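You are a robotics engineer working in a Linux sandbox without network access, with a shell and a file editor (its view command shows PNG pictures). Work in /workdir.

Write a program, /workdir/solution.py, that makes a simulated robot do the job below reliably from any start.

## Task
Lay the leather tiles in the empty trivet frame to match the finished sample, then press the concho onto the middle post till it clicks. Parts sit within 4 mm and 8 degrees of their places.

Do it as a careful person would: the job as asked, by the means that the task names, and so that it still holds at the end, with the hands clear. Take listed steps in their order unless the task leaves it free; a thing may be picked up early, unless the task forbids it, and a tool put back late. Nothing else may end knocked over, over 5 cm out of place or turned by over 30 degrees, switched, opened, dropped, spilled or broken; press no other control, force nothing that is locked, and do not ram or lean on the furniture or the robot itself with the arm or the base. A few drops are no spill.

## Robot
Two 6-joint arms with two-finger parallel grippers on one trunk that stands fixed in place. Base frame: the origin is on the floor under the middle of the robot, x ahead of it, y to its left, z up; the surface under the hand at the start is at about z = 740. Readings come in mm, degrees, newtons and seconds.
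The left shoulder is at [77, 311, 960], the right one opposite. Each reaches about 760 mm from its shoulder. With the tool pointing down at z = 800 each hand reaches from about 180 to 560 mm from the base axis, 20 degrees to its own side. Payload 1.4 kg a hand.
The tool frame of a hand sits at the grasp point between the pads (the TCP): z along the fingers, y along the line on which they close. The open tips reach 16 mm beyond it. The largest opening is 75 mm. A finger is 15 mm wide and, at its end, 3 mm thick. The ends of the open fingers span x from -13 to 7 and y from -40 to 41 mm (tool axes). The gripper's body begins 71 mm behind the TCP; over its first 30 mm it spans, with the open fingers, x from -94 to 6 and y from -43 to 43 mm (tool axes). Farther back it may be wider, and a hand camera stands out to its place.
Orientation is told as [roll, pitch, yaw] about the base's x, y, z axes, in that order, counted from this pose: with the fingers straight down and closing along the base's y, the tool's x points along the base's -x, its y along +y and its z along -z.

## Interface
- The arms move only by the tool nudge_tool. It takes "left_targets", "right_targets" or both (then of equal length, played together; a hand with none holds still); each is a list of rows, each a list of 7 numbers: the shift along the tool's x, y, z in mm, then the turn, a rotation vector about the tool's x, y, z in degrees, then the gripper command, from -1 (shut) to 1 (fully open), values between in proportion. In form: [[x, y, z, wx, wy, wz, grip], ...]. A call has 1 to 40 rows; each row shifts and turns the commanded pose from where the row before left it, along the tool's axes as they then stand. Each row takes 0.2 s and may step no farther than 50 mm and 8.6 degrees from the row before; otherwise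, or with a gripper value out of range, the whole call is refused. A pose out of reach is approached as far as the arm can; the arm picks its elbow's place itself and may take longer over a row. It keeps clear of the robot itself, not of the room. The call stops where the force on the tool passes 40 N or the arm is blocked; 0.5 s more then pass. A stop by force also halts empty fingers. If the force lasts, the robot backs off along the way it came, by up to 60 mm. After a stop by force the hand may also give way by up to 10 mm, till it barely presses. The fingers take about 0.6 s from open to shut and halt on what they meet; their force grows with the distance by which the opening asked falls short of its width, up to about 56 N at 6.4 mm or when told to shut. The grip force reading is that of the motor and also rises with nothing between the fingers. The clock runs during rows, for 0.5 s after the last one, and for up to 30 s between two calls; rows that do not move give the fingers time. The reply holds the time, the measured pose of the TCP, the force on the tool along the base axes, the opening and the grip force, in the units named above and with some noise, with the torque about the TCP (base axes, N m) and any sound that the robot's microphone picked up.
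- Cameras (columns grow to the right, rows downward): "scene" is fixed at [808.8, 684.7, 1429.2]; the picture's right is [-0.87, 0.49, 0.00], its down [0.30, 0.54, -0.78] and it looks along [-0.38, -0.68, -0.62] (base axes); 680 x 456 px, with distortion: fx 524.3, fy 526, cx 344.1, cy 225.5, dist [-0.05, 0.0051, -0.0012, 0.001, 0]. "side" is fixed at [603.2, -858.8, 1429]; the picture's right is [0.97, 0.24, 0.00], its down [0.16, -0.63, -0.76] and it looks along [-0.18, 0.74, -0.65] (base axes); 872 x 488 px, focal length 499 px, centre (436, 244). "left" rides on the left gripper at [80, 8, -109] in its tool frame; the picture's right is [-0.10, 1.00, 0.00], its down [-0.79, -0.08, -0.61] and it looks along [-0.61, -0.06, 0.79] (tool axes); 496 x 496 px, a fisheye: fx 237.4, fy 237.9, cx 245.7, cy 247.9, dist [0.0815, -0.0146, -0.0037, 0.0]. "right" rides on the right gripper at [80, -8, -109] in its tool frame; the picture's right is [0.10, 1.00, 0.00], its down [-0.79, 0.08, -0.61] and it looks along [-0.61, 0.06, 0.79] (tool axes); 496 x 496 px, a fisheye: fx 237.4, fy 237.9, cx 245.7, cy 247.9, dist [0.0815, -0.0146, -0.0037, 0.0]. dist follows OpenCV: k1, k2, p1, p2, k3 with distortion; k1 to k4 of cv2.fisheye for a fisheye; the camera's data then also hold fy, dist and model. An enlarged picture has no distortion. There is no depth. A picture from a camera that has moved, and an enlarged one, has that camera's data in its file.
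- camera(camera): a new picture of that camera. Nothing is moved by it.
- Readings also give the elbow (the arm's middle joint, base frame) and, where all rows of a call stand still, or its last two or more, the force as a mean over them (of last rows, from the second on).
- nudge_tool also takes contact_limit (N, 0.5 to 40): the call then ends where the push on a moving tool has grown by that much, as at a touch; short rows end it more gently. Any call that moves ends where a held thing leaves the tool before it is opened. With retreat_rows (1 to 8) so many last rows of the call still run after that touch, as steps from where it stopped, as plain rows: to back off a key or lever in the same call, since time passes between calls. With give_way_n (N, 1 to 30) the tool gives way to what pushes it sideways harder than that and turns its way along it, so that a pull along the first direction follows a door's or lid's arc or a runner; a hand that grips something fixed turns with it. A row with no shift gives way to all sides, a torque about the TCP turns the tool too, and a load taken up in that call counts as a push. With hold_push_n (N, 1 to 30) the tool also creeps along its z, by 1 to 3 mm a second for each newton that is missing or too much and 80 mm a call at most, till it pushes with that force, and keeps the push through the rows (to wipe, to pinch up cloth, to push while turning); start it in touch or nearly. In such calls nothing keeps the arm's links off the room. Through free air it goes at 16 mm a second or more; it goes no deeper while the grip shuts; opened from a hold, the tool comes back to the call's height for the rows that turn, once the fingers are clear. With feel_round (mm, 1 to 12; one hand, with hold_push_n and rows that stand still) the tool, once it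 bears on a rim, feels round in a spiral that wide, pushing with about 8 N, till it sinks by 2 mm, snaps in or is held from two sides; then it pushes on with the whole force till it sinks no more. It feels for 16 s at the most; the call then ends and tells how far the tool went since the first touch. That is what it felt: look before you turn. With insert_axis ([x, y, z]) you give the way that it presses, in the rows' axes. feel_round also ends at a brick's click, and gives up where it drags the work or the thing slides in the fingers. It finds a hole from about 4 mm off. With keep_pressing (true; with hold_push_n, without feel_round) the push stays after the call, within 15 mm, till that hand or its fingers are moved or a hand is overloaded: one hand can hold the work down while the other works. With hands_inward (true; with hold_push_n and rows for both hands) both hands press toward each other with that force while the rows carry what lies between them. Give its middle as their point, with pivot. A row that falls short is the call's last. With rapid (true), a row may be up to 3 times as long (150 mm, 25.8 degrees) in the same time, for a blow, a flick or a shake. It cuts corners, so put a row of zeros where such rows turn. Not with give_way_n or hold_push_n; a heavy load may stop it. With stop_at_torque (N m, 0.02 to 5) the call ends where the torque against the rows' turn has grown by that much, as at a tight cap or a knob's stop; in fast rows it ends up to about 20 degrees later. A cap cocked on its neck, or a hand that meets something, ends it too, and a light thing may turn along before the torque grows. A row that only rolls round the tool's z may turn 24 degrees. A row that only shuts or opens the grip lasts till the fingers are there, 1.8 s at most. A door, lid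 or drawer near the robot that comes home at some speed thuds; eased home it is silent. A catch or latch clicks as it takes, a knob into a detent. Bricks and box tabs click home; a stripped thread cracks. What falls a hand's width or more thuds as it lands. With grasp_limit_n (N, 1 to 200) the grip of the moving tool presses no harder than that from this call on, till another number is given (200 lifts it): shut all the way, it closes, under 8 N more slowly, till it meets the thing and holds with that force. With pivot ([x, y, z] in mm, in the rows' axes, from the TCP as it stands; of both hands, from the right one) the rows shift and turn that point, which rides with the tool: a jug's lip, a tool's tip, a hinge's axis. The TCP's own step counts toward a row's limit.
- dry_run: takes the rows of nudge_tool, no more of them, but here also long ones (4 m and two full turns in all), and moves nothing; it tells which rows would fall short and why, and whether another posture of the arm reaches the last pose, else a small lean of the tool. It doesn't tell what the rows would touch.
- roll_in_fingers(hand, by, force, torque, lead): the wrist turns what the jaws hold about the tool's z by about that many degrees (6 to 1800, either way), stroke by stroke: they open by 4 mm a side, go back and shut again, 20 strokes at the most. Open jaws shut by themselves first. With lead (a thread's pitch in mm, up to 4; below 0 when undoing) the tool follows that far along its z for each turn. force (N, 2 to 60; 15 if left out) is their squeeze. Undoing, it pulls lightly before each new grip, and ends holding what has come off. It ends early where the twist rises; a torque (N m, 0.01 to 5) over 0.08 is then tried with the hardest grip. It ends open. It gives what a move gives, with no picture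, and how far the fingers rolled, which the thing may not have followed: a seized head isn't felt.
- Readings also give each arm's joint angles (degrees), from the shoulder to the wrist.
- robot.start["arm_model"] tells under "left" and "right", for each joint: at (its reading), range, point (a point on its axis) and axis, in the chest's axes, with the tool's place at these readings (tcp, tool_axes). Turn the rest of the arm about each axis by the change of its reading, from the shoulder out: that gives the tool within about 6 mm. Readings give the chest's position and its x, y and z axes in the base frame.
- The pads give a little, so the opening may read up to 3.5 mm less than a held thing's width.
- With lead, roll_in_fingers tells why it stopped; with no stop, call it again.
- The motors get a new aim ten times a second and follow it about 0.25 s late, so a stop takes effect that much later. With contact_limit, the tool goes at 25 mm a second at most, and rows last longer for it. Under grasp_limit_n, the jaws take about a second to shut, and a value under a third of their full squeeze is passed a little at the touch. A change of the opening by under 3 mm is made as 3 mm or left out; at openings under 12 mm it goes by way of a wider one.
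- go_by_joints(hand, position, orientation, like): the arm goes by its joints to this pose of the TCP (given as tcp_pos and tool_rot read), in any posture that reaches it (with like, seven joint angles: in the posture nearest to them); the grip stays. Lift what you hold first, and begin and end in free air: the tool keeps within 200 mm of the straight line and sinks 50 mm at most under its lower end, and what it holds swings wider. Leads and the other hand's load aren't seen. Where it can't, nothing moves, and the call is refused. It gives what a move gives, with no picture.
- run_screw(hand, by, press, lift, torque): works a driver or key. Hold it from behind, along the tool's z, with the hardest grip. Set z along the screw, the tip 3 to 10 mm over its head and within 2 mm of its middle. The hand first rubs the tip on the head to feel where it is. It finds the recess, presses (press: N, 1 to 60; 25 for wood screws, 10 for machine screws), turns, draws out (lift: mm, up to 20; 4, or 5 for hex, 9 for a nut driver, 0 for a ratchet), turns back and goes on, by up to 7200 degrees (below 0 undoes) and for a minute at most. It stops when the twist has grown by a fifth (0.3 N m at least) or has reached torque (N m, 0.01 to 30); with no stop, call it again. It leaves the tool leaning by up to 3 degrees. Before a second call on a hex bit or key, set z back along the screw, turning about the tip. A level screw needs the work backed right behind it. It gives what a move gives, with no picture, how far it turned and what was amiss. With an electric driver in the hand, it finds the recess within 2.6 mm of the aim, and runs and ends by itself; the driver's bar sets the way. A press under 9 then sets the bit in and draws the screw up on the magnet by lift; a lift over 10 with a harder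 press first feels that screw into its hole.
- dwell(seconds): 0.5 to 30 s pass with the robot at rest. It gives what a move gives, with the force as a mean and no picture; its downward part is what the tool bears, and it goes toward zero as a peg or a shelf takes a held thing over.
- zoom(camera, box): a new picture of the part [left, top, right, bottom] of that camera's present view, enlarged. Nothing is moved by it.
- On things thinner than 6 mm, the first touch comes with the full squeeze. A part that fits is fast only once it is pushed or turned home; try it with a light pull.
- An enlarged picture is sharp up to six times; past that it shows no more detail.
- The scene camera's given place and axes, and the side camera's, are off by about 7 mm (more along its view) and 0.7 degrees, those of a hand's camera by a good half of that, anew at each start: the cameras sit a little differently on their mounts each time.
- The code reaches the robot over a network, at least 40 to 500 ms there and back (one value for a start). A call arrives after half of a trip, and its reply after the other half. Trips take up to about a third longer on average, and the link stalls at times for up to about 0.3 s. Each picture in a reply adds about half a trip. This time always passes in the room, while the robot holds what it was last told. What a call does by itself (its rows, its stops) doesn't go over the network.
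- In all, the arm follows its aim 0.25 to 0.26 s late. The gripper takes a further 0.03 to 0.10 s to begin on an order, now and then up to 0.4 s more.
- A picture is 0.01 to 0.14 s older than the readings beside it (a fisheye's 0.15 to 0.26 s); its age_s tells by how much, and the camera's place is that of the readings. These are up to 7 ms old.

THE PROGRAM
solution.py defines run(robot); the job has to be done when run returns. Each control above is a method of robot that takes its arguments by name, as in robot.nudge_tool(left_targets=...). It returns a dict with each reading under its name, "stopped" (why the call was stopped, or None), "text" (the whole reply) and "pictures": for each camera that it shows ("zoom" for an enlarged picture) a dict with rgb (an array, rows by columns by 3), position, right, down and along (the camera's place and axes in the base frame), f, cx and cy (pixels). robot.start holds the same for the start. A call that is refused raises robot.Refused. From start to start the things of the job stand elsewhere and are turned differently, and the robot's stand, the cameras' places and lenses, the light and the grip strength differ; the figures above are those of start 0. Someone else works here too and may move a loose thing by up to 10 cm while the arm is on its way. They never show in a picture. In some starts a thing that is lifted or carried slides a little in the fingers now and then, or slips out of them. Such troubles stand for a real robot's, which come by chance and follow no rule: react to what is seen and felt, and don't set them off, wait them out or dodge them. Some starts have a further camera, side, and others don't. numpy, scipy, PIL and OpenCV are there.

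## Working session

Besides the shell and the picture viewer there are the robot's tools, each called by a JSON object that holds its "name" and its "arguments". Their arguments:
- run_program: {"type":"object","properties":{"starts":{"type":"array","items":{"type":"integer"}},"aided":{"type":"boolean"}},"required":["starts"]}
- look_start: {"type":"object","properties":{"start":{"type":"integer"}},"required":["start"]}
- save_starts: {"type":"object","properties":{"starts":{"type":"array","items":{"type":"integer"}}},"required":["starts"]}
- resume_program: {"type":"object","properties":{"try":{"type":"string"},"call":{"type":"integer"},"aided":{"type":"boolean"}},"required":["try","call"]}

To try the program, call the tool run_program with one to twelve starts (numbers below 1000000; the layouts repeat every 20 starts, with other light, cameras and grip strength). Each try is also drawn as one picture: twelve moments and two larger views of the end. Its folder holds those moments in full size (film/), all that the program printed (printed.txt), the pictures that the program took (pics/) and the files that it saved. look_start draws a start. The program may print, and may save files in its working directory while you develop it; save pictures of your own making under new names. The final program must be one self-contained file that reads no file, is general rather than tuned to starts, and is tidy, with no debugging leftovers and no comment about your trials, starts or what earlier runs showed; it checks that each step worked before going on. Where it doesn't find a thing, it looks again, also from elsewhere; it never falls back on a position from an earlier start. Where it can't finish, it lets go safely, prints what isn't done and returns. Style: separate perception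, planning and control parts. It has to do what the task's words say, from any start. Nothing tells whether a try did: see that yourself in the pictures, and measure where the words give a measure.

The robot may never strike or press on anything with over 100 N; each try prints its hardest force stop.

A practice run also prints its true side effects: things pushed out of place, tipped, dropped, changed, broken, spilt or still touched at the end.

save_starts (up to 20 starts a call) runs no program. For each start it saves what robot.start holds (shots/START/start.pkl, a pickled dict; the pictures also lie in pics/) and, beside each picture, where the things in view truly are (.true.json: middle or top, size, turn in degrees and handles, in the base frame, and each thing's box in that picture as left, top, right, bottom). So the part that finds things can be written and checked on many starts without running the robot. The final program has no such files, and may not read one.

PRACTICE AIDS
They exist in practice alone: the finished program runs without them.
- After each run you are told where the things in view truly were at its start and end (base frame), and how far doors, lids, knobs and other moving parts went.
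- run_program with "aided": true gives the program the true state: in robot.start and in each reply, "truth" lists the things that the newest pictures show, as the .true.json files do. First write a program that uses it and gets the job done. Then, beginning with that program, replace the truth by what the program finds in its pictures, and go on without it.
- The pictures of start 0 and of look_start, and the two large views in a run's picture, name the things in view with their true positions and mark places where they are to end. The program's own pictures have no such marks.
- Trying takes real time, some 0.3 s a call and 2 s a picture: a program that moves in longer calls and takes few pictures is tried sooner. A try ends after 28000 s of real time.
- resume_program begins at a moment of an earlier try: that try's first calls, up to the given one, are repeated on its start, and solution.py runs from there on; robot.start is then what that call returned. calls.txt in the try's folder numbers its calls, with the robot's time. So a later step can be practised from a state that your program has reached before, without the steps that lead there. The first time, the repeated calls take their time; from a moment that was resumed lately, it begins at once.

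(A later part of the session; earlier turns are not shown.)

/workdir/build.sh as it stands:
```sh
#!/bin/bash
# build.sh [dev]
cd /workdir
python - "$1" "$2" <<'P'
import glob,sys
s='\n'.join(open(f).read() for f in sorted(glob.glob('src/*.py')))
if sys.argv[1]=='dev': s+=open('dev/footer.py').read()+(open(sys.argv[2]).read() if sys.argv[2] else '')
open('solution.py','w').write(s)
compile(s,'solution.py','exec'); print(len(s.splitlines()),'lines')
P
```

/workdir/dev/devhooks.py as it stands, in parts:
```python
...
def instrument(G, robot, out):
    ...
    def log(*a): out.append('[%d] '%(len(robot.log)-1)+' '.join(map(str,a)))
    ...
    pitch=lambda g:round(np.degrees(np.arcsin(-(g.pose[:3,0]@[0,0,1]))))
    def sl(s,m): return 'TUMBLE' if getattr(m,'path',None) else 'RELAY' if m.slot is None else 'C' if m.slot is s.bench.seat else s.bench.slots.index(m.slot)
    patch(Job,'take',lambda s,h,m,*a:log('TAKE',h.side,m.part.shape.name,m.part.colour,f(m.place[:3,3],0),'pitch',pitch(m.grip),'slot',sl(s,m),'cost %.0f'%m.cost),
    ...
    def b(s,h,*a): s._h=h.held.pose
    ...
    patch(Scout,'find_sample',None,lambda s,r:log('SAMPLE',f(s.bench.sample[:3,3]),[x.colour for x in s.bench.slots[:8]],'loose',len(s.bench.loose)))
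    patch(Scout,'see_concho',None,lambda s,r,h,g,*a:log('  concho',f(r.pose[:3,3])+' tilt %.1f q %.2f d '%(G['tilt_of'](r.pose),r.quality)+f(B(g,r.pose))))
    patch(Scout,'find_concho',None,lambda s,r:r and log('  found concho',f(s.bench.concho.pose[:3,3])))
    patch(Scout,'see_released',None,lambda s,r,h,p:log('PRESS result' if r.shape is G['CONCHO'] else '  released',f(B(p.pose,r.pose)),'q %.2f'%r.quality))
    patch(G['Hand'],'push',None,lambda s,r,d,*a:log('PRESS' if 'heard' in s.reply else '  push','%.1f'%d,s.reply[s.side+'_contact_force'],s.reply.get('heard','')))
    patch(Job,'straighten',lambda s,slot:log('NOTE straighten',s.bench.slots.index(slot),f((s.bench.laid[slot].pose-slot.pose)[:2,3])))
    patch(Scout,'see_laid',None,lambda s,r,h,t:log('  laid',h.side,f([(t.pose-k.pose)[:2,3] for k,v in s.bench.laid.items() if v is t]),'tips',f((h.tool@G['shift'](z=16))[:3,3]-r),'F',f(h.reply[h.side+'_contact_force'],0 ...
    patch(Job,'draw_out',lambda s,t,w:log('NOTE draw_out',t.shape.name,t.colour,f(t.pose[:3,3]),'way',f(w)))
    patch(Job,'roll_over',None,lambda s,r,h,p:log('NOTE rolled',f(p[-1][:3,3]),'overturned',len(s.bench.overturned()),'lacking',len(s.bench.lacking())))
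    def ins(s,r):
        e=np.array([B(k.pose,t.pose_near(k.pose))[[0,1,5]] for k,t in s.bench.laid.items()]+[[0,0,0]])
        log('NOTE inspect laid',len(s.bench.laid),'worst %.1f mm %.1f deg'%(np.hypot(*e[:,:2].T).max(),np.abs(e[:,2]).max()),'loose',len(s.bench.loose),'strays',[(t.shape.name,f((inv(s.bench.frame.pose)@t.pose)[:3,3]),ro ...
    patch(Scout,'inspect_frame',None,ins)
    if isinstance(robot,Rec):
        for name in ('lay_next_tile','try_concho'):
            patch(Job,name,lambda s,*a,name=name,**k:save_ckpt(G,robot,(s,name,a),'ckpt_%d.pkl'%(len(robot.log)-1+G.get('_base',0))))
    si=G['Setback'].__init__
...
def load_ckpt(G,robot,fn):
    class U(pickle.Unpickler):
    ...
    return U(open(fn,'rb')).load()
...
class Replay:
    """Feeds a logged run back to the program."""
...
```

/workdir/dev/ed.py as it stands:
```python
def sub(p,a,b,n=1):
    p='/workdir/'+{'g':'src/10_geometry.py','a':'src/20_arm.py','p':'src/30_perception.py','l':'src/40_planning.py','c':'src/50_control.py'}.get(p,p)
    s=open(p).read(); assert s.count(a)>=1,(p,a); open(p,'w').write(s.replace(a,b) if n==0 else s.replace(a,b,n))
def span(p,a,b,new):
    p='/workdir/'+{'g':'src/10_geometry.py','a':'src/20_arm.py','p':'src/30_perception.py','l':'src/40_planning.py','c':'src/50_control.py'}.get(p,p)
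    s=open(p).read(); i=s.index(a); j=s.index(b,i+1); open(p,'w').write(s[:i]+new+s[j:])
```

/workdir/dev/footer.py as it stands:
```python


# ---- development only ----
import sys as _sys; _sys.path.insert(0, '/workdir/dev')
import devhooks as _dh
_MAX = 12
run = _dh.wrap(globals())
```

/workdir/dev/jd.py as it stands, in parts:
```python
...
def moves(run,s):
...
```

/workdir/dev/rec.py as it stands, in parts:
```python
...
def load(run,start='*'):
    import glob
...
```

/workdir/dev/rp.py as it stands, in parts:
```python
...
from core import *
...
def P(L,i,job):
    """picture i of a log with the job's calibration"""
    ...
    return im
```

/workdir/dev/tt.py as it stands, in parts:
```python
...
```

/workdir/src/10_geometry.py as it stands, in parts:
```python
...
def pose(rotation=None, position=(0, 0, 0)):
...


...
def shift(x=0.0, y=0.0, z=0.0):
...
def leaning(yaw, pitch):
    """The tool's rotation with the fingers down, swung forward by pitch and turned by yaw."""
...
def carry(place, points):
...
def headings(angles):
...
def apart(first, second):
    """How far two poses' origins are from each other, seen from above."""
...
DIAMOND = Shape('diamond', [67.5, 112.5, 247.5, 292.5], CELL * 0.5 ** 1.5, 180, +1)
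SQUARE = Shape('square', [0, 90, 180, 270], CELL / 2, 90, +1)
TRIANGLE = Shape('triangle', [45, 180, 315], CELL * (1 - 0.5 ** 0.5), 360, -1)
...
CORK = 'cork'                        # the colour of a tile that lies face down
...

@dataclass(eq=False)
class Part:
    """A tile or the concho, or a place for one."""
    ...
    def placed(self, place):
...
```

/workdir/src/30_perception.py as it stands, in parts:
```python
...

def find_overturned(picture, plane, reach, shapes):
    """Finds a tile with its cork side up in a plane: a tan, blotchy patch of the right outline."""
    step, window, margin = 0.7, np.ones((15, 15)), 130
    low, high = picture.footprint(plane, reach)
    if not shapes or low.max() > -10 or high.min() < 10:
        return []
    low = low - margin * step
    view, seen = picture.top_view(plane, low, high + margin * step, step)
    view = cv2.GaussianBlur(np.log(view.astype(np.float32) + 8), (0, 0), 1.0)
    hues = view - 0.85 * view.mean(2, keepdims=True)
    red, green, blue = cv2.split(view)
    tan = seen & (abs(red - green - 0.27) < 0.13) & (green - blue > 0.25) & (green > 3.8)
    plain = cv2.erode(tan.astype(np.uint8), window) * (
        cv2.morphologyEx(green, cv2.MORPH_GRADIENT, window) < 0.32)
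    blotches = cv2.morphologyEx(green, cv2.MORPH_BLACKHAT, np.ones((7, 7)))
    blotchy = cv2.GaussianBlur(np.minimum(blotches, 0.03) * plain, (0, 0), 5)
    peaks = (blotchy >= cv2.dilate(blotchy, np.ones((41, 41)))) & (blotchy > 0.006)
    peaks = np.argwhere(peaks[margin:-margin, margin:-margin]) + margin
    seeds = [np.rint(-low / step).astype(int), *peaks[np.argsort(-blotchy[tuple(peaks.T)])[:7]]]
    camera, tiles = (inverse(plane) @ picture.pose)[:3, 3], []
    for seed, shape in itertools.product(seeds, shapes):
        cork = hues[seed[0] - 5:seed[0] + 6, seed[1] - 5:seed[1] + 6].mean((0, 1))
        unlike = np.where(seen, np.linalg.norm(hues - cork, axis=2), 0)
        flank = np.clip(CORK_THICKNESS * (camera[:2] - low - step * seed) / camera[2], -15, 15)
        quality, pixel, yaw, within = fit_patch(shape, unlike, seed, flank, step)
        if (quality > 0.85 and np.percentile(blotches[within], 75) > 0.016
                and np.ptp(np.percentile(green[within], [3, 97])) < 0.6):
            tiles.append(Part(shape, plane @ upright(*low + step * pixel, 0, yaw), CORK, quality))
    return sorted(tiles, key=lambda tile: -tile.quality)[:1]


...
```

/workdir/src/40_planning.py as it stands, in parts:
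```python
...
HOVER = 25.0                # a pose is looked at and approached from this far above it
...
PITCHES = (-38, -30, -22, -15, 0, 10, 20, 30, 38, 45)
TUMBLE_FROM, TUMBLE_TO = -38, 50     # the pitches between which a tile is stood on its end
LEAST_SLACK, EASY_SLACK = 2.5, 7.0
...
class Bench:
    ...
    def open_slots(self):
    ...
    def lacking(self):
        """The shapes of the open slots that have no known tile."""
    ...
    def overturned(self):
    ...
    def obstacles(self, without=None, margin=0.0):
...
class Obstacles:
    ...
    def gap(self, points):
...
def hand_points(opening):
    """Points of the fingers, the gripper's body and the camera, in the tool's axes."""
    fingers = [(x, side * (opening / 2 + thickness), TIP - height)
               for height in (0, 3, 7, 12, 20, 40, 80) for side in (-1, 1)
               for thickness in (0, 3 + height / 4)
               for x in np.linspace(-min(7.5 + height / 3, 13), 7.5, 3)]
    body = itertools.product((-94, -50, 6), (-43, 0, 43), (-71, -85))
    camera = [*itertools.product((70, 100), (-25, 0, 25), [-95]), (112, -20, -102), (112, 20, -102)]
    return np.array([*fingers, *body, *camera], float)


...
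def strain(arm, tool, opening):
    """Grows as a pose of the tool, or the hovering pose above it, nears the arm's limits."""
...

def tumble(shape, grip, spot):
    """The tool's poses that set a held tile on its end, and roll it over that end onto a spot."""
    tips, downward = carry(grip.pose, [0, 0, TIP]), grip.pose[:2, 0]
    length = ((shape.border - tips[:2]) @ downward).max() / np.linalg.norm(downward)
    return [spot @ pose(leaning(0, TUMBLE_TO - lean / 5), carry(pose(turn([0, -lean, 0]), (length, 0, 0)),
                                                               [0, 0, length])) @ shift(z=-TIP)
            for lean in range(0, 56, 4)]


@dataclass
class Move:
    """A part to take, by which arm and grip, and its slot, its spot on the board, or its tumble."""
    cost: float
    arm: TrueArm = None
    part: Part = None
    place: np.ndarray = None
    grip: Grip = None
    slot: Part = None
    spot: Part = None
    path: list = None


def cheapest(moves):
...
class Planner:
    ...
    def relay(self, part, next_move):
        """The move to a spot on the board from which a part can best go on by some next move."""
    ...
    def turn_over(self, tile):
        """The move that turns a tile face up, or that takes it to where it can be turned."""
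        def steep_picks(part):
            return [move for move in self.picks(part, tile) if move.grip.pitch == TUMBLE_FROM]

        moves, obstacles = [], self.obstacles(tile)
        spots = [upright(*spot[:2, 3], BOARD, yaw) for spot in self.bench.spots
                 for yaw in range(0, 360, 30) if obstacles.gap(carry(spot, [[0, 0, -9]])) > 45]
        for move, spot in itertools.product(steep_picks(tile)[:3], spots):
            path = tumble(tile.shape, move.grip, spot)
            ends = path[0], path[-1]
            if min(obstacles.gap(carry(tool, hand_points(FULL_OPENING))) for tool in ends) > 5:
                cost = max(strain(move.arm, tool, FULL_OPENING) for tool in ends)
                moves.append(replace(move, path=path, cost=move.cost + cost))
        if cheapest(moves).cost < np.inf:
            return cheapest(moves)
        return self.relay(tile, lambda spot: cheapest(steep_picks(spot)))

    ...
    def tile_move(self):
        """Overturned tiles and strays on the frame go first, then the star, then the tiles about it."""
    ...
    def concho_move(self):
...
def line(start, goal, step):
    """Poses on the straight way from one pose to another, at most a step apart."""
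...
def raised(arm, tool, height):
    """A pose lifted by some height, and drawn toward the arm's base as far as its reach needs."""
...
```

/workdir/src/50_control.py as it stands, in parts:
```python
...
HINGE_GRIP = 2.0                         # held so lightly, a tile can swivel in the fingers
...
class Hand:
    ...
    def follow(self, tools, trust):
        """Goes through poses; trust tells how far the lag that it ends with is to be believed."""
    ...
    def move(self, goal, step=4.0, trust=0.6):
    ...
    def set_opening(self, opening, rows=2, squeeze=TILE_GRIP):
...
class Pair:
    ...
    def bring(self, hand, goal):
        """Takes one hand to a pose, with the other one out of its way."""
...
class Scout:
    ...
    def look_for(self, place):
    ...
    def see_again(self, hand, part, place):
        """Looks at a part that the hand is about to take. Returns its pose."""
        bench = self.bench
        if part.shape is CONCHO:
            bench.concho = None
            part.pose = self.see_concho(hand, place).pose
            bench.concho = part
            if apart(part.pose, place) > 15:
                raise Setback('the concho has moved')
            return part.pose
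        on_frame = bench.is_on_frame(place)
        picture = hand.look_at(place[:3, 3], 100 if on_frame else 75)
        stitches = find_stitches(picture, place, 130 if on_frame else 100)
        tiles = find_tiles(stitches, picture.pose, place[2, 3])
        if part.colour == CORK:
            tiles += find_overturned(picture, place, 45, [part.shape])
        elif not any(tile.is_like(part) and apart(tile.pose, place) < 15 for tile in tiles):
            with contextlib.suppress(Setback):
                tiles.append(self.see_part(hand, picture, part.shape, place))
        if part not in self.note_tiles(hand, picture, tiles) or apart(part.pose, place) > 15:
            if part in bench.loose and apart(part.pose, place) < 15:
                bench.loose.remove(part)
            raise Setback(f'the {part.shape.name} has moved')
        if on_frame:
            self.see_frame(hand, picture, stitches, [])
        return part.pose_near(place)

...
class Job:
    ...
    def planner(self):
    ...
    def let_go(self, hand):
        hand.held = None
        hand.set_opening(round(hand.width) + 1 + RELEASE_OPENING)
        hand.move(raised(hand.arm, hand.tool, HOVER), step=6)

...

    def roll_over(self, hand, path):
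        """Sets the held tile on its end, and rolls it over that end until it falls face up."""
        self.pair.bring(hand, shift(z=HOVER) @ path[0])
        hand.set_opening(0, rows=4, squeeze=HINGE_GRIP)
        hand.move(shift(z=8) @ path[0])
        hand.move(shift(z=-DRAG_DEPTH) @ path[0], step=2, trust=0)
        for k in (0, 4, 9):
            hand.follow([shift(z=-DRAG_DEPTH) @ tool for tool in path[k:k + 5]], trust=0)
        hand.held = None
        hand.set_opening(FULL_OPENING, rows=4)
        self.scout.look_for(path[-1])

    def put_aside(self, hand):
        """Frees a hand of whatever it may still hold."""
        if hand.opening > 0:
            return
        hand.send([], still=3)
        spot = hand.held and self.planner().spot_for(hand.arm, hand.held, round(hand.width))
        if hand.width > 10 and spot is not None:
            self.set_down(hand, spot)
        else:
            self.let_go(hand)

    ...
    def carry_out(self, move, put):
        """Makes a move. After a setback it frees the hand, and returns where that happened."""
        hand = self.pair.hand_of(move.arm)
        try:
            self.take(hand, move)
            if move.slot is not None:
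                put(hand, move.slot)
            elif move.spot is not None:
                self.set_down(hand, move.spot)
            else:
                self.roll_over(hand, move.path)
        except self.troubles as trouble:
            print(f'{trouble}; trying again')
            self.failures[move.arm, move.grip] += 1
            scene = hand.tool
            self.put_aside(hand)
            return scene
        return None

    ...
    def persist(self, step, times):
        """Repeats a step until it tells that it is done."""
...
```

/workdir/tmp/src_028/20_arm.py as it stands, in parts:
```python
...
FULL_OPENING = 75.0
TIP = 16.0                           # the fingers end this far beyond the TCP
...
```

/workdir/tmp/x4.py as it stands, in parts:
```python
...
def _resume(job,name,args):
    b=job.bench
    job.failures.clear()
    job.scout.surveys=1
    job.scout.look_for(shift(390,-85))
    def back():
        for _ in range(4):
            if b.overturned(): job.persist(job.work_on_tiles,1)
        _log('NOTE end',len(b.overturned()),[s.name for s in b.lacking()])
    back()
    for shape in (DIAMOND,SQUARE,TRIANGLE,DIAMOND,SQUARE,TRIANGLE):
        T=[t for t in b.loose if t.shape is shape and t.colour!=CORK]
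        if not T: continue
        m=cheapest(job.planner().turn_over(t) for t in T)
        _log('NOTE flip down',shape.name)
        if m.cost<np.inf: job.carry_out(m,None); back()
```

View /workdir/tmp/a.png

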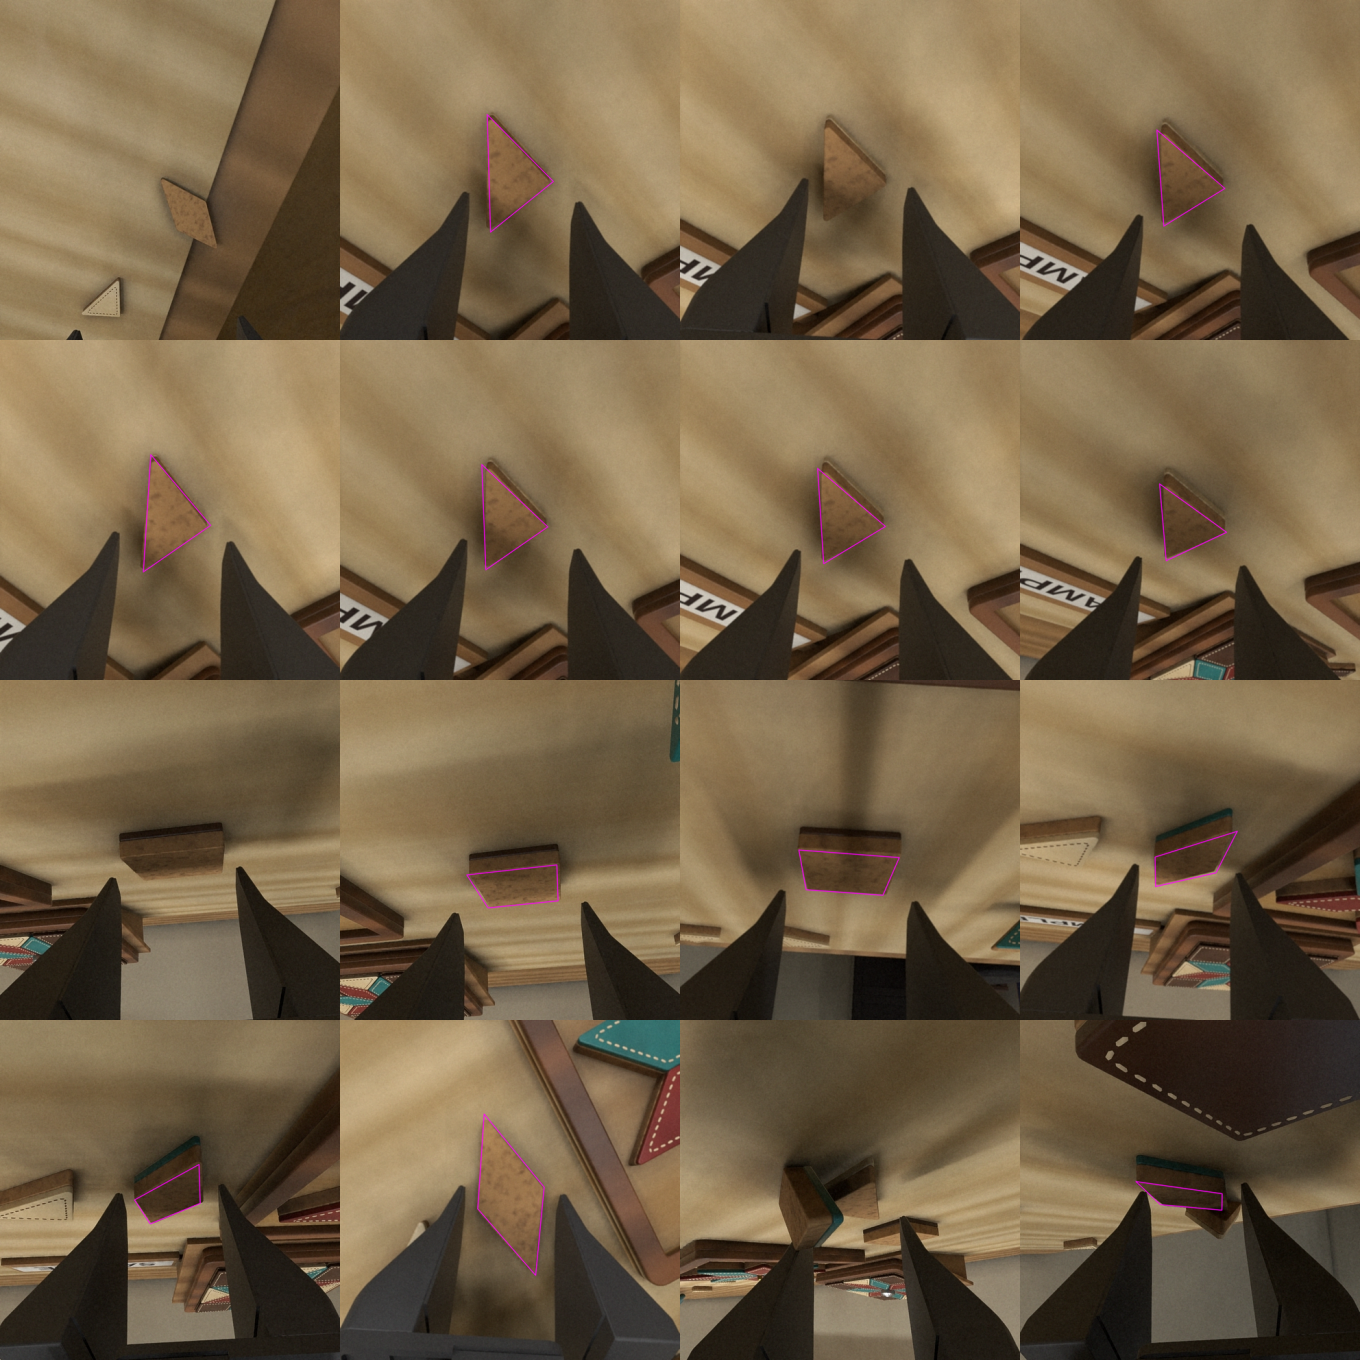

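```bash
cd /workdir && python tmp/k12.py v | head -14; cat > tmp/k13.py <<'E'
import sys; sys.path.insert(0,'/workdir/dev')
from rp import *
L=load(34,137); job=devhooks.load_ckpt(core.__dict__,devhooks.Replay(L),'runs/029_start137/ckpt_409.pkl')[0]
o=core.fit_patch
def fp(shape,unlike,c,fl,step):
    r=o(shape,unlike,c,fl,step); fr=sys._getframe(1).f_locals
    print('   ',c,(fr['low']+step*c).round(),'%.2f'%r[0],r[1],'%.3f %.2f'%(np.percentile(fr['blotches'][r[3]],75),np.ptp(np.percentile(fr['green'][r[3]],[3,97]))),fr['blotchy'][tuple(c)])
    return r
core.fit_patch=fp
find_overturned(P(L,42,job),shift(337,412,760),160,{DIAMOND})
E
python tmp/k13.py
```

```text
34 42
[] 34 85
    [194 194] 0.95 [190 192] 0.019 0.31
    [185 195] 0.97 [189 193] 0.018 0.28
    [218 229] 0.70 [212 233] 0.010 0.44
[0.97] 34 93
    [194 194] 0.88 [192 190] 0.012 0.57
    [214 247] 0.71 [210 251] 0.009 0.37
[] 34 99
    [194 194] 0.97 [192 190] 0.019 0.37
    [211 253] 0.74 [209 249] 0.012 0.32
[0.97] 34 105
    [194 194] 0.99 [190 192] 0.019 0.21
    [185 194] 0.99 [189 192] 0.017 0.19
    [335 337] [ 0. -0.] 0.47 [319 351] 0.052 0.51 0.0004077177
    [430 535] [ 67. 138.] 0.51 [432 519] 0.039 0.14 0.02059557
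    [413 492] [ 55. 108.] 0.61 [415 496] 0.036 0.12 0.020573098
    [321 521] [-10. 129.] 0.52 [349 493] 0.038 0.12 0.020322481
    [401 536] [ 46. 139.] 0.45 [405 512] 0.034 0.12 0.020212317
    [378 528] [ 30. 133.] 0.50 [374 552] 0.035 0.15 0.020150727
    [452 432] [82. 66.] 0.46 [446 432] 0.026 0.17 0.020080553
    [289 486] [-32. 104.] 0.47 [311 494] 0.036 0.11 0.019713355
```

```bash
cd /workdir && python - <<'E'
import sys; sys.path.insert(0,'dev')
from ed import *
sub('p',"""    peaks = (blotchy >= cv2.dilate(blotchy, np.ones((41, 41)))) & (blotchy > 0.006)
""","""    blotchy -= cv2.blur(blotchy, (71, 71))
    peaks = (blotchy >= cv2.dilate(blotchy, np.ones((41, 41)))) & (blotchy > 0.004)
""")
sub('p',"def find_overturned(picture, plane, reach, shapes):","def find_overturned(picture, plane, reach, shapes, faintest=0.016):")
sub('p',"75) > 0.016","75) > faintest")
sub('c',"find_overturned(picture, place, 45, [part.shape])","find_overturned(picture, place, 45, [part.shape], 0.01)")
span('l',"def tumble(shape","@dataclass\nclass Move",'''def tumble(shape, grip, spot):
    """The tool's poses that set a held tile on its end, and roll it over that end onto a spot.

    The tool moves on ahead of the tile, so that the soft arm draws it along.
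    """
    tips, downward = carry(grip.pose, [0, 0, TIP]), grip.pose[:2, 0]
    length = ((shape.border - tips[:2]) @ downward).max() / np.linalg.norm(downward)
    path = [(0, (length + 6, 0, length + 8))]
    for lean in range(0, 56, 4):
        fall = np.radians(lean)
        path.append((lean, (length * (1 - np.sin(fall)) - 4 - lean / 5, 0, length * np.cos(fall) - 3)))
    return [spot @ pose(leaning(0, TUMBLE_TO - lean / 6), point) @ shift(z=-TIP) for lean, point in path]


''')
sub('l',"TUMBLE_FROM, TUMBLE_TO = -38, 50","TUMBLE_FROM, TUMBLE_TO = -38, 53")
sub('l',"""                moves.append(replace(move, path=path, cost=move.cost + cost))""","""                cost += apart(spot, self.bench.frame.pose) / 20
                moves.append(replace(move, path=path, cost=move.cost + cost))""")
span('c',"        self.pair.bring(hand, shift(z=HOVER) @ path[0])","        hand.held = None\n        hand.set_opening(FULL",'''        self.pair.bring(hand, shift(8, 0, 0) @ shift(z=HOVER) @ path[0])
        hand.set_opening(0, rows=4, squeeze=HINGE_GRIP)
        hand.move(path[0])
        for part in (line(*path[:2], 2), path[2:7], path[7:]):
            hand.follow(part, trust=0)
''')
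sub('c',"shift(8, 0, 0) @ shift(z=HOVER) @ path[0]","shift(z=HOVER) @ path[0]")
E
python tmp/k13.py | head -4; sed -i 's/for shape in (DIAMOND,SQUARE,TRIANGLE,DIAMOND,SQUARE,TRIANGLE)/for shape in (SQUARE,TRIANGLE,DIAMOND,SQUARE,TRIANGLE,SQUARE)/' tmp/x4.py; ./build.sh dev tmp/x4.py
```

```text
    [335 337] [ 0. -0.] 0.47 [319 351] 0.052 0.51 -0.0020923733
    [330 356] [-3. 13.] 1.00 [334 366] 0.036 0.16 0.01415756
    [461 447] [88. 77.] 0.48 [459 417] 0.033 0.16 0.009831571
    [503 347] [118.   7.] 0.49 [503 327] 0.020 0.17 0.009621488
2188 lines
```

{"name": "resume_program", "arguments": {"try": "029_start137", "call": 409, "aided": true}}

```text
start 137: the program ran to its end; ended at 1068 s after 119 calls; force stops 0; side effects: st tile5 is still touched; picture: runs/035_start137/film.png
truly, at the start (base frame, mm): leather diamond tile middle [312.0, 284.0, 754.0], turned -20.0 degrees; leather diamond tile middle [526.0, -280.0, 754.0], turned 179.0 degrees; leather diamond tile middle [385.0, -255.0, 754.0], turned -84.0 degrees; leather diamond tile middle [347.0, 418.0, 754.0], turned -125.0 degrees; leather diamond tile middle [229.0, 347.0, 754.0], turned 94.0 degrees; leather diamond tile middle [470.0, -140.0, 754.0], turned -83.0 degrees; leather diamond tile middle [409.0, 229.0, 754.0], turned 140.0 degrees; leather diamond tile middle [254.0, -266.0, 754.0], turned -173.0 degrees; leather triangle tile middle [453.0, 381.0, 754.0], turned -122.0 degrees; leather triangle tile middle [556.0, 388.0, 754.0], turned -97.0 degrees; leather triangle tile middle [406.0, -143.0, 754.0], turned -147.0 degrees; leather triangle tile middle [419.0, -344.0, 754.0], turned 52.0 degrees; leather square tile middle [547.0, 229.0, 754.0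], turned 8.0 degrees; leather square tile middle [215.0, 230.0, 754.0], turned -46.0 degrees; leather square tile middle [215.0, -140.0, 754.0], turned -45.0 degrees; leather square tile middle [331.0, -351.0, 754.0], turned -114.0 degrees
truly, at the end (base frame, mm): leather diamond tile middle [359.0, 83.0, 762.0], turned -67.0 degrees; leather diamond tile middle [359.0, 7.0, 762.0], turned -112.0 degrees; leather diamond tile middle [390.0, 8.0, 762.0], turned -68.0 degrees; leather diamond tile middle [391.0, 83.0, 762.0], turned -113.0 degrees; leather diamond tile middle [335.0, 31.0, 762.0], turned -158.0 degrees; leather diamond tile middle [302.0, 292.0, 755.0], turned -60.0 degrees; leather diamond tile middle [414.0, 59.0, 762.0], turned -157.0 degrees; leather diamond tile middle [336.0, 62.0, 762.0], turned 157.0 degrees; leather triangle tile middle [347.0, 417.0, 754.0], turned -150.0 degrees; leather triangle tile middle [556.0, 388.0, 754.0], turned -97.0 degrees; leather triangle tile middle [406.0, -143.0, 754.0], turned -147.0 degrees; leather triangle tile middle [382.0, -255.0, 754.0], turned 30.0 degrees; leather square tile middle [415.0, 220.0, 771.0], turned -152.0 degrees; leather square tile middle [215.0, 230.0, 754.0], turned -46.0 degrees; leather square tile middle [215.0, -140.0, 754.0], turned -45.0 degrees; leather square tile middle [331.0, -351.0, 754.0], turned -113.0 degrees
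calls 120 real 113 s
```

```bash
cd /workdir && grep -E "TAKE|NOTE|SETB" runs/035_start137/trace.txt | cut -c1-100; python dev/tt.py 35 137 | grep -E "w75|w5|F\[.*([3-9]|1[0-9])\.\]|squ" | cut -c1-100
```

```text
[3] TAKE left diamond cork 378 -88 760 pitch -38 slot TUMBLE cost 38
[21] NOTE rolled 388.4 241.7 778.9 overturned 0 lacking 0
[21] NOTE end 0 []
[21] NOTE flip down square
[21] TAKE left square  541 226 761 pitch 0 slot RELAY cost 27
[38] NOTE end 0 []
[38] NOTE flip down triangle
[38] TAKE right triangle  408 -347 760 pitch 0 slot RELAY cost 27
[56] NOTE end 0 []
[56] NOTE flip down diamond
[56] TAKE left diamond teal 387 226 760 pitch 0 slot RELAY cost 27
[74] NOTE end 0 []
[74] NOTE flip down square
[74] TAKE left square  336 415 760 pitch -38 slot TUMBLE cost 34
[91] NOTE rolled 387.1 244.0 770.9 overturned 0 lacking 1
[91] NOTE end 0 ['square']
[91] NOTE flip down triangle
[91] TAKE left triangle  444 375 760 pitch 0 slot RELAY cost 26
[108] NOTE end 0 ['square']
[108] NOTE flip down square
[108] TAKE left square  205 228 760 pitch -38 slot TUMBLE cost 35
[119] SETBACK the fingers do not get to the square
[119] NOTE end 0 ['square']
16  dia [425 199 784] 90 F[-1. -0.  3.] w30 g5.7 z797
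18  dia [413 223 783] 70 F[-1.  0.  5.] w31 g5.1 z790
83  squ [425 203 803] 95 F[ 1.  0. -0.] w43 g16.2 z818
84  squ [424 203 802] 95 F[ 0. -0.  0.] w44 g6.1 z818
85  squ [423 203 778] 95 F[-1. -0.  0.] w44 g6.7 z793
86  squ [420 209 771] 95 F[-0.  0.  3.] w44 g5.3 z785
87  squ [417 214 772] 94 F[ 1. -1.  2.] w44 g5.5 z786
88  squ [413 222 771] 98 F[ 0. -0.  6.] w44 g4.9 z784
89  squ [415 220 771] 90 F[ 0. -1.  1.] w75 g0.0 z777
```

```bash
cd /workdir && awk -F'[][]' '$2>=108' runs/035_start137/trace.txt | cut -c1-140; python - <<'E'
import sys; sys.path.insert(0,'/workdir/dev')
from rp import *
L=load(35,137)
for i in range(109,120):
    r=L[i]['r']
    if 'left_tcp_pos' in r: print(i,r['left_tcp_pos'],r['left_tool_rot'],r['left_contact_force'],r['left_ft_torque'])
E
```

```text
[108] NOTE end 0 ['square']
[108] NOTE flip down square
[108] TAKE left square  205 228 760 pitch -38 slot TUMBLE cost 35
[111]   tile 201.8 228.1 761.8 tilt 0.4 q 1.00 d -3.0 -0.4 1.6 -0.0 0.3 -0.1 tips 2.9 1.2 20.5
[113]   tile 201.6 227.9 761.8 tilt 0.5 q 1.00 d -0.2 -0.2 0.0 0.2 0.1 -0.2 tips 0.8 0.6 8.1
[115]   tile 201.8 227.9 761.3 tilt 0.8 q 1.00 d 0.2 0.0 -0.5 -0.2 0.3 -0.0 tips -0.6 -0.2 -0.1
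[117]   tile 201.8 228.1 761.5 tilt 0.7 q 1.00 d -0.0 0.2 0.2 0.1 -0.1 0.2 tips 0.7 0.2 -0.5
[119]   tile 201.8 228.6 761.3 tilt 0.8 q 1.00 d 0.0 0.5 -0.2 0.1 0.1 0.1 tips -1.2 -0.2 0.3
[119] SETBACK the fingers do not get to the square
[119] NOTE end 0 ['square']
109 [366.6, 415.8, 938.3] [1.9, -3.4, 21.5] [-0.3, 0.6, -0.2] [-0.04, 0.01, -0.01]
110 [221.7, 229.0, 787.0] [-0.2, 34.6, -2.3] [0.8, 0.8, 0.8] [0.01, 0.0, -0.04]
112 [219.3, 228.0, 774.3] [-0.5, 35.6, -3.1] [-1.2, 0.1, 1.1] [0.01, 0.02, -0.04]
114 [218.0, 227.1, 765.6] [-0.4, 35.6, -3.2] [0.0, 0.2, 3.8] [0.08, -0.33, -0.01]
116 [219.3, 227.7, 765.3] [-0.2, 35.8, -3.0] [1.1, -0.4, 4.7] [0.14, -0.45, -0.05]
118 [217.4, 227.9, 765.9] [-0.2, 36.0, -2.6] [1.2, -1.2, 5.5] [0.15, -0.51, -0.07]
```

View /workdir/runs/035_start137/film.png

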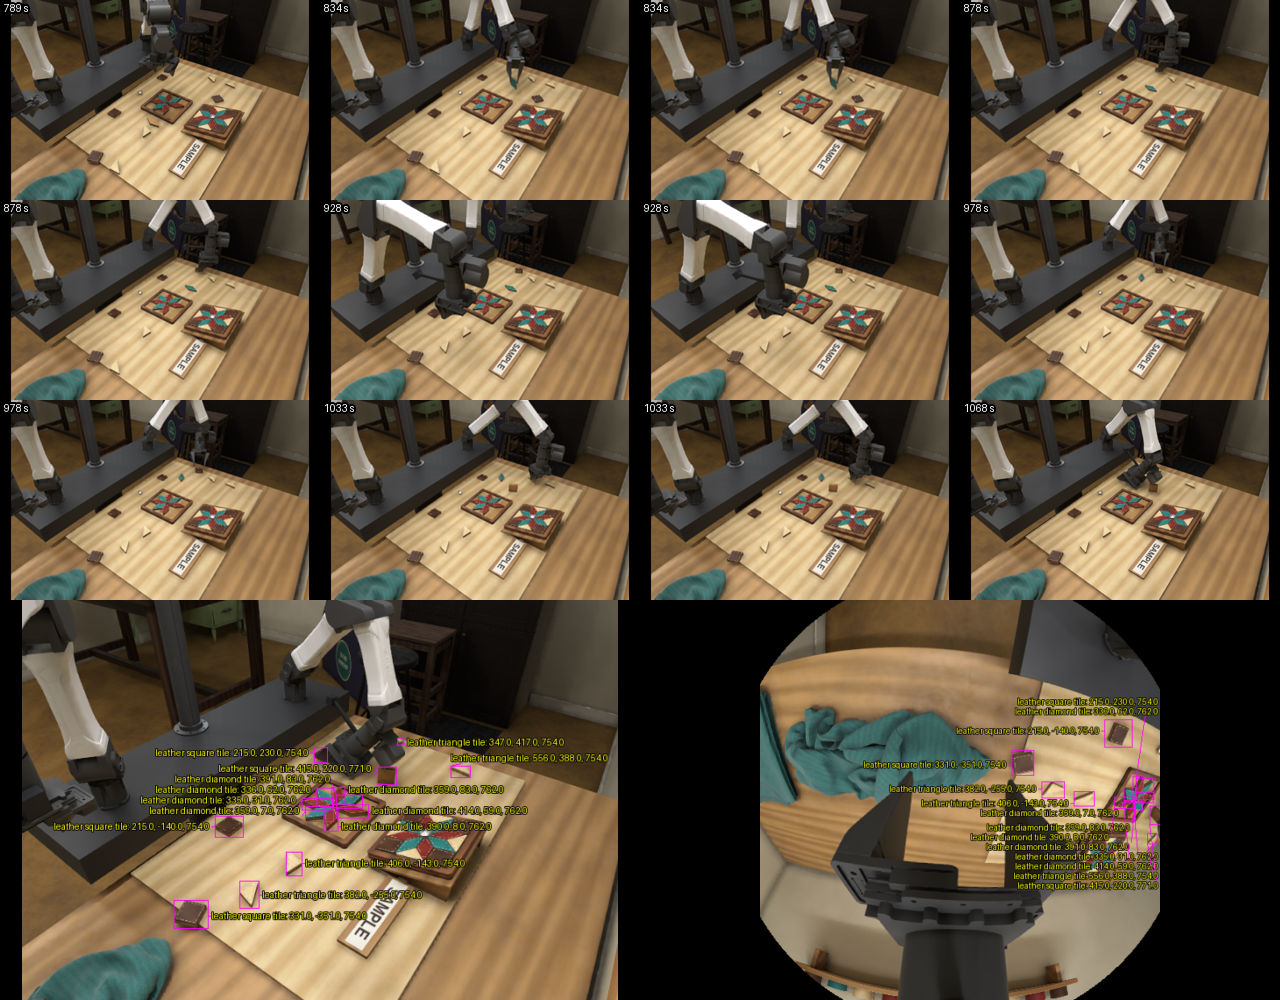

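```bash
cd /workdir && python - <<'E'
import sys; sys.path.insert(0,'dev')
from ed import *
span('l',"def tumble(shape","@dataclass\nclass Move",'''def tumble(shape, grip, spot):
    """The tool's ways to roll a held tile over its end onto a spot, and to topple it if it stands."""
    tips, downward = carry(grip.pose, [0, 0, TIP]), grip.pose[:2, 0]
    length = ((shape.border - tips[:2]) @ downward).max() / np.linalg.norm(downward)
    roll = [(TUMBLE_TO, length + 6, length + 8)]
    for lean in range(0, 56, 4):
        back, up = length * headings([90 - lean])[0]
        roll.append((TUMBLE_TO - lean / 5, length - back - 3 - lean / 8, up - 3))
    sweep = [(15, 55, 60), (15, 55, 19), (15, -25, 19)]
    return [[spot @ pose(leaning(0, pitch), (x, 0, z)) @ shift(z=-TIP) for pitch, x, z in way]
            for way in (roll, sweep)]


''')
sub('l',"TUMBLE_FROM, TUMBLE_TO = -38, 53","TUMBLE_FROM, TUMBLE_TO = -38, 51")
sub('l',"    path: list = None\n","    ways: list = None\n")
span('l',"            path = tumble(tile.shape","        if cheapest(moves).cost < np.inf:\n            return cheapest(moves)\n        return self.relay(tile",'''            ways = tumble(tile.shape, move.grip, spot)
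            ends = [way[end] for way in ways for end in (1, -1)]
            if min(obstacles.gap(carry(tool, hand_points(move.grip.width))) for tool in ends) > 5:
                cost = max(strain(move.arm, tool, FULL_OPENING) for tool in ends)
                cost += apart(spot, self.bench.frame.pose) / 20
                moves.append(replace(move, ways=ways, cost=move.cost + cost))
''')
span('c',"    def roll_over","    def put_aside",'''    def roll_over(self, hand, roll, sweep):
        """Sets the held tile on its end, and tips it over that end so that it falls face up."""
        self.pair.bring(hand, shift(z=HOVER) @ roll[0])
        hand.set_opening(0, rows=4, squeeze=HINGE_GRIP)
        hand.move(roll[0])
        hand.follow(line(*roll[:2], 2) + roll[2:], trust=0)
        hand.held = None
        hand.set_opening(FULL_OPENING, rows=4)
        hand.move(raised(hand.arm, hand.tool, 2 * HOVER), step=6)
        hand.set_opening(1, rows=4)
        for tool in sweep:
            hand.move(tool)
        self.scout.look_for(sweep[-1])

''')
sub('c',"self.roll_over(hand, move.path)","self.roll_over(hand, *move.ways)")
sub('l',"""    body = itertools.product((-94, -50, 6), (-43, 0, 43), (-71, -85))
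""","""    body = [(x, y, z) for x, z in ((-94, -85), (-94, -71), (-81, -51), (-50, -71), (6, -71), (6, -85))
            for y in (-43, -22, 0, 22, 43)]
""")
sub('dev/devhooks.py',"getattr(m,'path',None)","getattr(m,'ways',None)")
sub('dev/devhooks.py',"lambda s,r,h,p:log('NOTE rolled'","lambda s,r,h,p,q:log('NOTE rolled'")
E
cat > tmp/plan_all.py <<'E'
import sys,glob,re; sys.path.insert(0,'/workdir/dev')
from rp import *
from multiprocessing import Pool
seen={}
for d in sorted(glob.glob('/workdir/runs/02[2-9]_start*')):
    c=sorted(glob.glob(d+'/ckpt_*.pkl'),key=lambda f:int(re.findall(r'\d+',f)[-1]))
    if c and int(re.findall(r'\d+',c[0])[-1])<170: seen[int(d.split('start')[1])%20]=c[0]
class R: 
    class Refused(Exception): pass
def f(k):
    job=devhooks.load_ckpt(core.__dict__,R(),seen[k])[0]; b=job.bench; out=[]
    for _ in range(24):
        if not b.open_slots(): break
        m=job.planner().tile_move()
        if m.cost==np.inf: out.append('STUCK'); break
        b.loose.remove(m.part); b.spots.append(m.place)
        if m.slot is not None: b.laid[m.slot]=m.slot.placed(m.slot.pose)
        else: b.loose.append(m.spot)
        out.append('%s%d%s'%('' if m.slot else 'R',m.grip.pitch,'(%d)'%m.cost if m.cost>50 and m.slot else ''))
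    m=job.planner().concho_move(); out.append('C%d'%m.grip.pitch if m.grip else 'CSTUCK')
    return k,' '.join(o for o in out if o not in('0','10','-15','20','-22'))
if __name__=='__main__':
    for r in Pool(2).map(f,sorted(seen)): print(*r)
E
time python tmp/plan_all.py
```

```text
0 38 C0
1 30 C0
2 C0
3 -30 C-15
4 C0
5 30 30 30 C0
6 30 C0
7 30 38 C0
8 C0
9 C0
10 30 C0
11 C-15
12 C0
14 30 C0
15 C0
16 30 C0
17 C-15
18 C0
19 30 C0
real	0m58.843s
user	1m34.057s
sys	0m16.291s
```

```bash
cd /workdir && cat > tmp/x4.py <<'E'
_RESUME=('029_start137',409)
_MAX=20
def _resume(job,name,args):
    b=job.bench
    job.failures.clear()
    job.scout.surveys=1
    job.scout.look_for(shift(390,-85))
    def back():
        for _ in range(4):
            if b.overturned(): job.persist(job.work_on_tiles,1)
        _log('NOTE end',len(b.overturned()),[s.name for s in b.lacking()])
    back()
    for shape in (SQUARE,TRIANGLE,DIAMOND,SQUARE,TRIANGLE):
        for _ in range(2):
            T=[t for t in b.loose if t.shape is shape and t.colour!=CORK]
            if not T: continue
            M=[job.planner().turn_over(t) for t in T]
            m=cheapest(m for m in M if m.ways) if any(m.ways for m in M) else cheapest(M)
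            _log('NOTE flip down',shape.name)
            if m.cost<np.inf: job.carry_out(m,None)
            if m.ways: break
        back()
E
./build.sh dev tmp/x4.py
```

```text
2195 lines
```

{"name": "resume_program", "arguments": {"try": "029_start137", "call": 409, "aided": true}}

```text
start 137: the program ran to its end; ended at 1391 s after 208 calls; force stops 0; side effects: none; picture: runs/036_start137/film.png
truly, at the start (base frame, mm): leather diamond tile middle [312.0, 284.0, 754.0], turned -20.0 degrees; leather diamond tile middle [526.0, -280.0, 754.0], turned 179.0 degrees; leather diamond tile middle [385.0, -255.0, 754.0], turned -84.0 degrees; leather diamond tile middle [347.0, 418.0, 754.0], turned -125.0 degrees; leather diamond tile middle [229.0, 347.0, 754.0], turned 94.0 degrees; leather diamond tile middle [470.0, -140.0, 754.0], turned -83.0 degrees; leather diamond tile middle [409.0, 229.0, 754.0], turned 140.0 degrees; leather diamond tile middle [254.0, -266.0, 754.0], turned -173.0 degrees; leather triangle tile middle [453.0, 381.0, 754.0], turned -122.0 degrees; leather triangle tile middle [556.0, 388.0, 754.0], turned -97.0 degrees; leather triangle tile middle [406.0, -143.0, 754.0], turned -147.0 degrees; leather triangle tile middle [419.0, -344.0, 754.0], turned 52.0 degrees; leather square tile middle [547.0, 229.0, 754.0], turned 8.0 degrees; leather square tile middle [215.0, 230.0, 754.0], turned -46.0 degrees; leather square tile middle [215.0, -140.0, 754.0], turned -45.0 degrees; leather square tile middle [331.0, -351.0, 754.0], turned -114.0 degrees
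truly, at the end (base frame, mm): leather diamond tile middle [359.0, 83.0, 762.0], turned -67.0 degrees; leather diamond tile middle [359.0, 7.0, 762.0], turned -112.0 degrees; leather diamond tile middle [390.0, 8.0, 762.0], turned -68.0 degrees; leather diamond tile middle [391.0, 83.0, 762.0], turned -113.0 degrees; leather diamond tile middle [335.0, 31.0, 762.0], turned -158.0 degrees; leather diamond tile middle [391.0, 212.0, 754.0], turned -8.0 degrees; leather diamond tile middle [414.0, 59.0, 762.0], turned -157.0 degrees; leather diamond tile middle [336.0, 62.0, 762.0], turned 157.0 degrees; leather triangle tile middle [453.0, 381.0, 754.0], turned -122.0 degrees; leather triangle tile middle [556.0, 388.0, 754.0], turned -98.0 degrees; leather triangle tile middle [406.0, -144.0, 754.0], turned -147.0 degrees; leather triangle tile middle [419.0, -344.0, 754.0], turned 52.0 degrees; leather square tile middle [547.0, 229.0, 754.0], turned 8.0 degrees; leather square tile middle [304.0, 272.0, 754.0], turned 16.0 degrees; leather square tile middle [215.0, -140.0, 754.0], turned -45.0 degrees; leather square tile middle [471.0, -153.0, 754.0], turned 46.0 degrees
calls 209 real 231 s
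```

```bash
cd /workdir && grep -E "TAKE|NOTE [re]|SETB" runs/036_start137/trace.txt | cut -c1-100; python dev/tt.py 36 137 | grep -E "w75|w[0-2] |F\[.*([3-9]|1[0-9])\.\]" | cut -c1-100
```

```text
[3] TAKE left diamond cork 378 -89 760 pitch -38 slot TUMBLE cost 38
[27] NOTE rolled 391.3 236.7 779.6 overturned 0 lacking 0
[27] NOTE end 0 []
[27] TAKE right square  317 -355 760 pitch -38 slot TUMBLE cost 36
[49] NOTE rolled 458.1 -160.0 771.6 overturned 1 lacking 1
[49] TAKE right square cork 461 -157 760 pitch -38 slot TUMBLE cost 37
[54] SETBACK the fingers do not get to the square
[54] TAKE right square cork 459 -158 760 pitch -38 slot TUMBLE cost 43
[76] NOTE rolled 458.1 -160.0 771.6 overturned 0 lacking 0
[76] NOTE end 0 []
[76] TAKE right triangle  393 -148 760 pitch -38 slot TUMBLE cost 43
[81] SETBACK the fingers do not get to the triangle
[81] NOTE end 0 []
[81] TAKE left diamond teal 393 223 760 pitch 0 slot RELAY cost 26
[99] TAKE left diamond teal 338 415 760 pitch -38 slot TUMBLE cost 34
[120] NOTE rolled 385.7 233.8 779.6 overturned 1 lacking 1
[120] TAKE left diamond cork 385 215 760 pitch 0 slot RELAY cost 26
[131] SETBACK the diamond is not where it should be
[138] TAKE left diamond cork 337 415 760 pitch -38 slot TUMBLE cost 34
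[159] NOTE rolled 379.1 225.1 779.6 overturned 0 lacking 0
[159] NOTE end 0 []
[159] TAKE left square  205 228 760 pitch -38 slot TUMBLE cost 39
[181] NOTE rolled 292.5 268.5 771.6 overturned 1 lacking 1
[181] TAKE left square cork 295 269 760 pitch -38 slot TUMBLE cost 39
[202] NOTE rolled 292.5 268.5 771.6 overturned 0 lacking 0
[202] NOTE end 0 []
[202] TAKE right triangle  391 -149 762 pitch -38 slot TUMBLE cost 49
[208] SETBACK the fingers do not get to the triangle
[208] NOTE end 0 []
18  dia [417 217 783] 72 F[-1. -0.  6.] w31 g4.3 z790
40  squ [ 471 -127  771] 94 F[ 1. -0.  6.] w44 g4.5 z783
41  squ [ 470 -125  771] 90 F[-0.  0.  0.] w75 g0.1 z776
46  squ [ 471 -154  754] 180 F[1. 0. 0.] w0 g0.1 z783
67  squ [ 471 -126  771] 88 F[-1.  1.  5.] w44 g5.4 z784
68  squ [ 471 -125  771] 90 F[0. 0. 0.] w75 g0.0 z776
111  dia [412 212 783] 108 F[-3.  1.  8.] w31 g6.1 z792
112  dia [395 218 754] 180 F[0. 0. 0.] w75 g0.0 z785
150  dia [406 204 783] 76 F[-2. -1.  7.] w31 g5.8 z792
172  squ [318 296 771] 94 F[-0.  1.  8.] w44 g5.2 z782
173  squ [319 297 771] 90 F[ 1. -1.  0.] w75 g0.2 z777
178  squ [305 272 754] 180 F[0. 0. 0.] w0 g0.1 z786
193  squ [317 295 771] 86 F[-1.  1.  8.] w44 g5.0 z782
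194  squ [317 296 771] 90 F[-1.  1. -1.] w75 g0.1 z776
```

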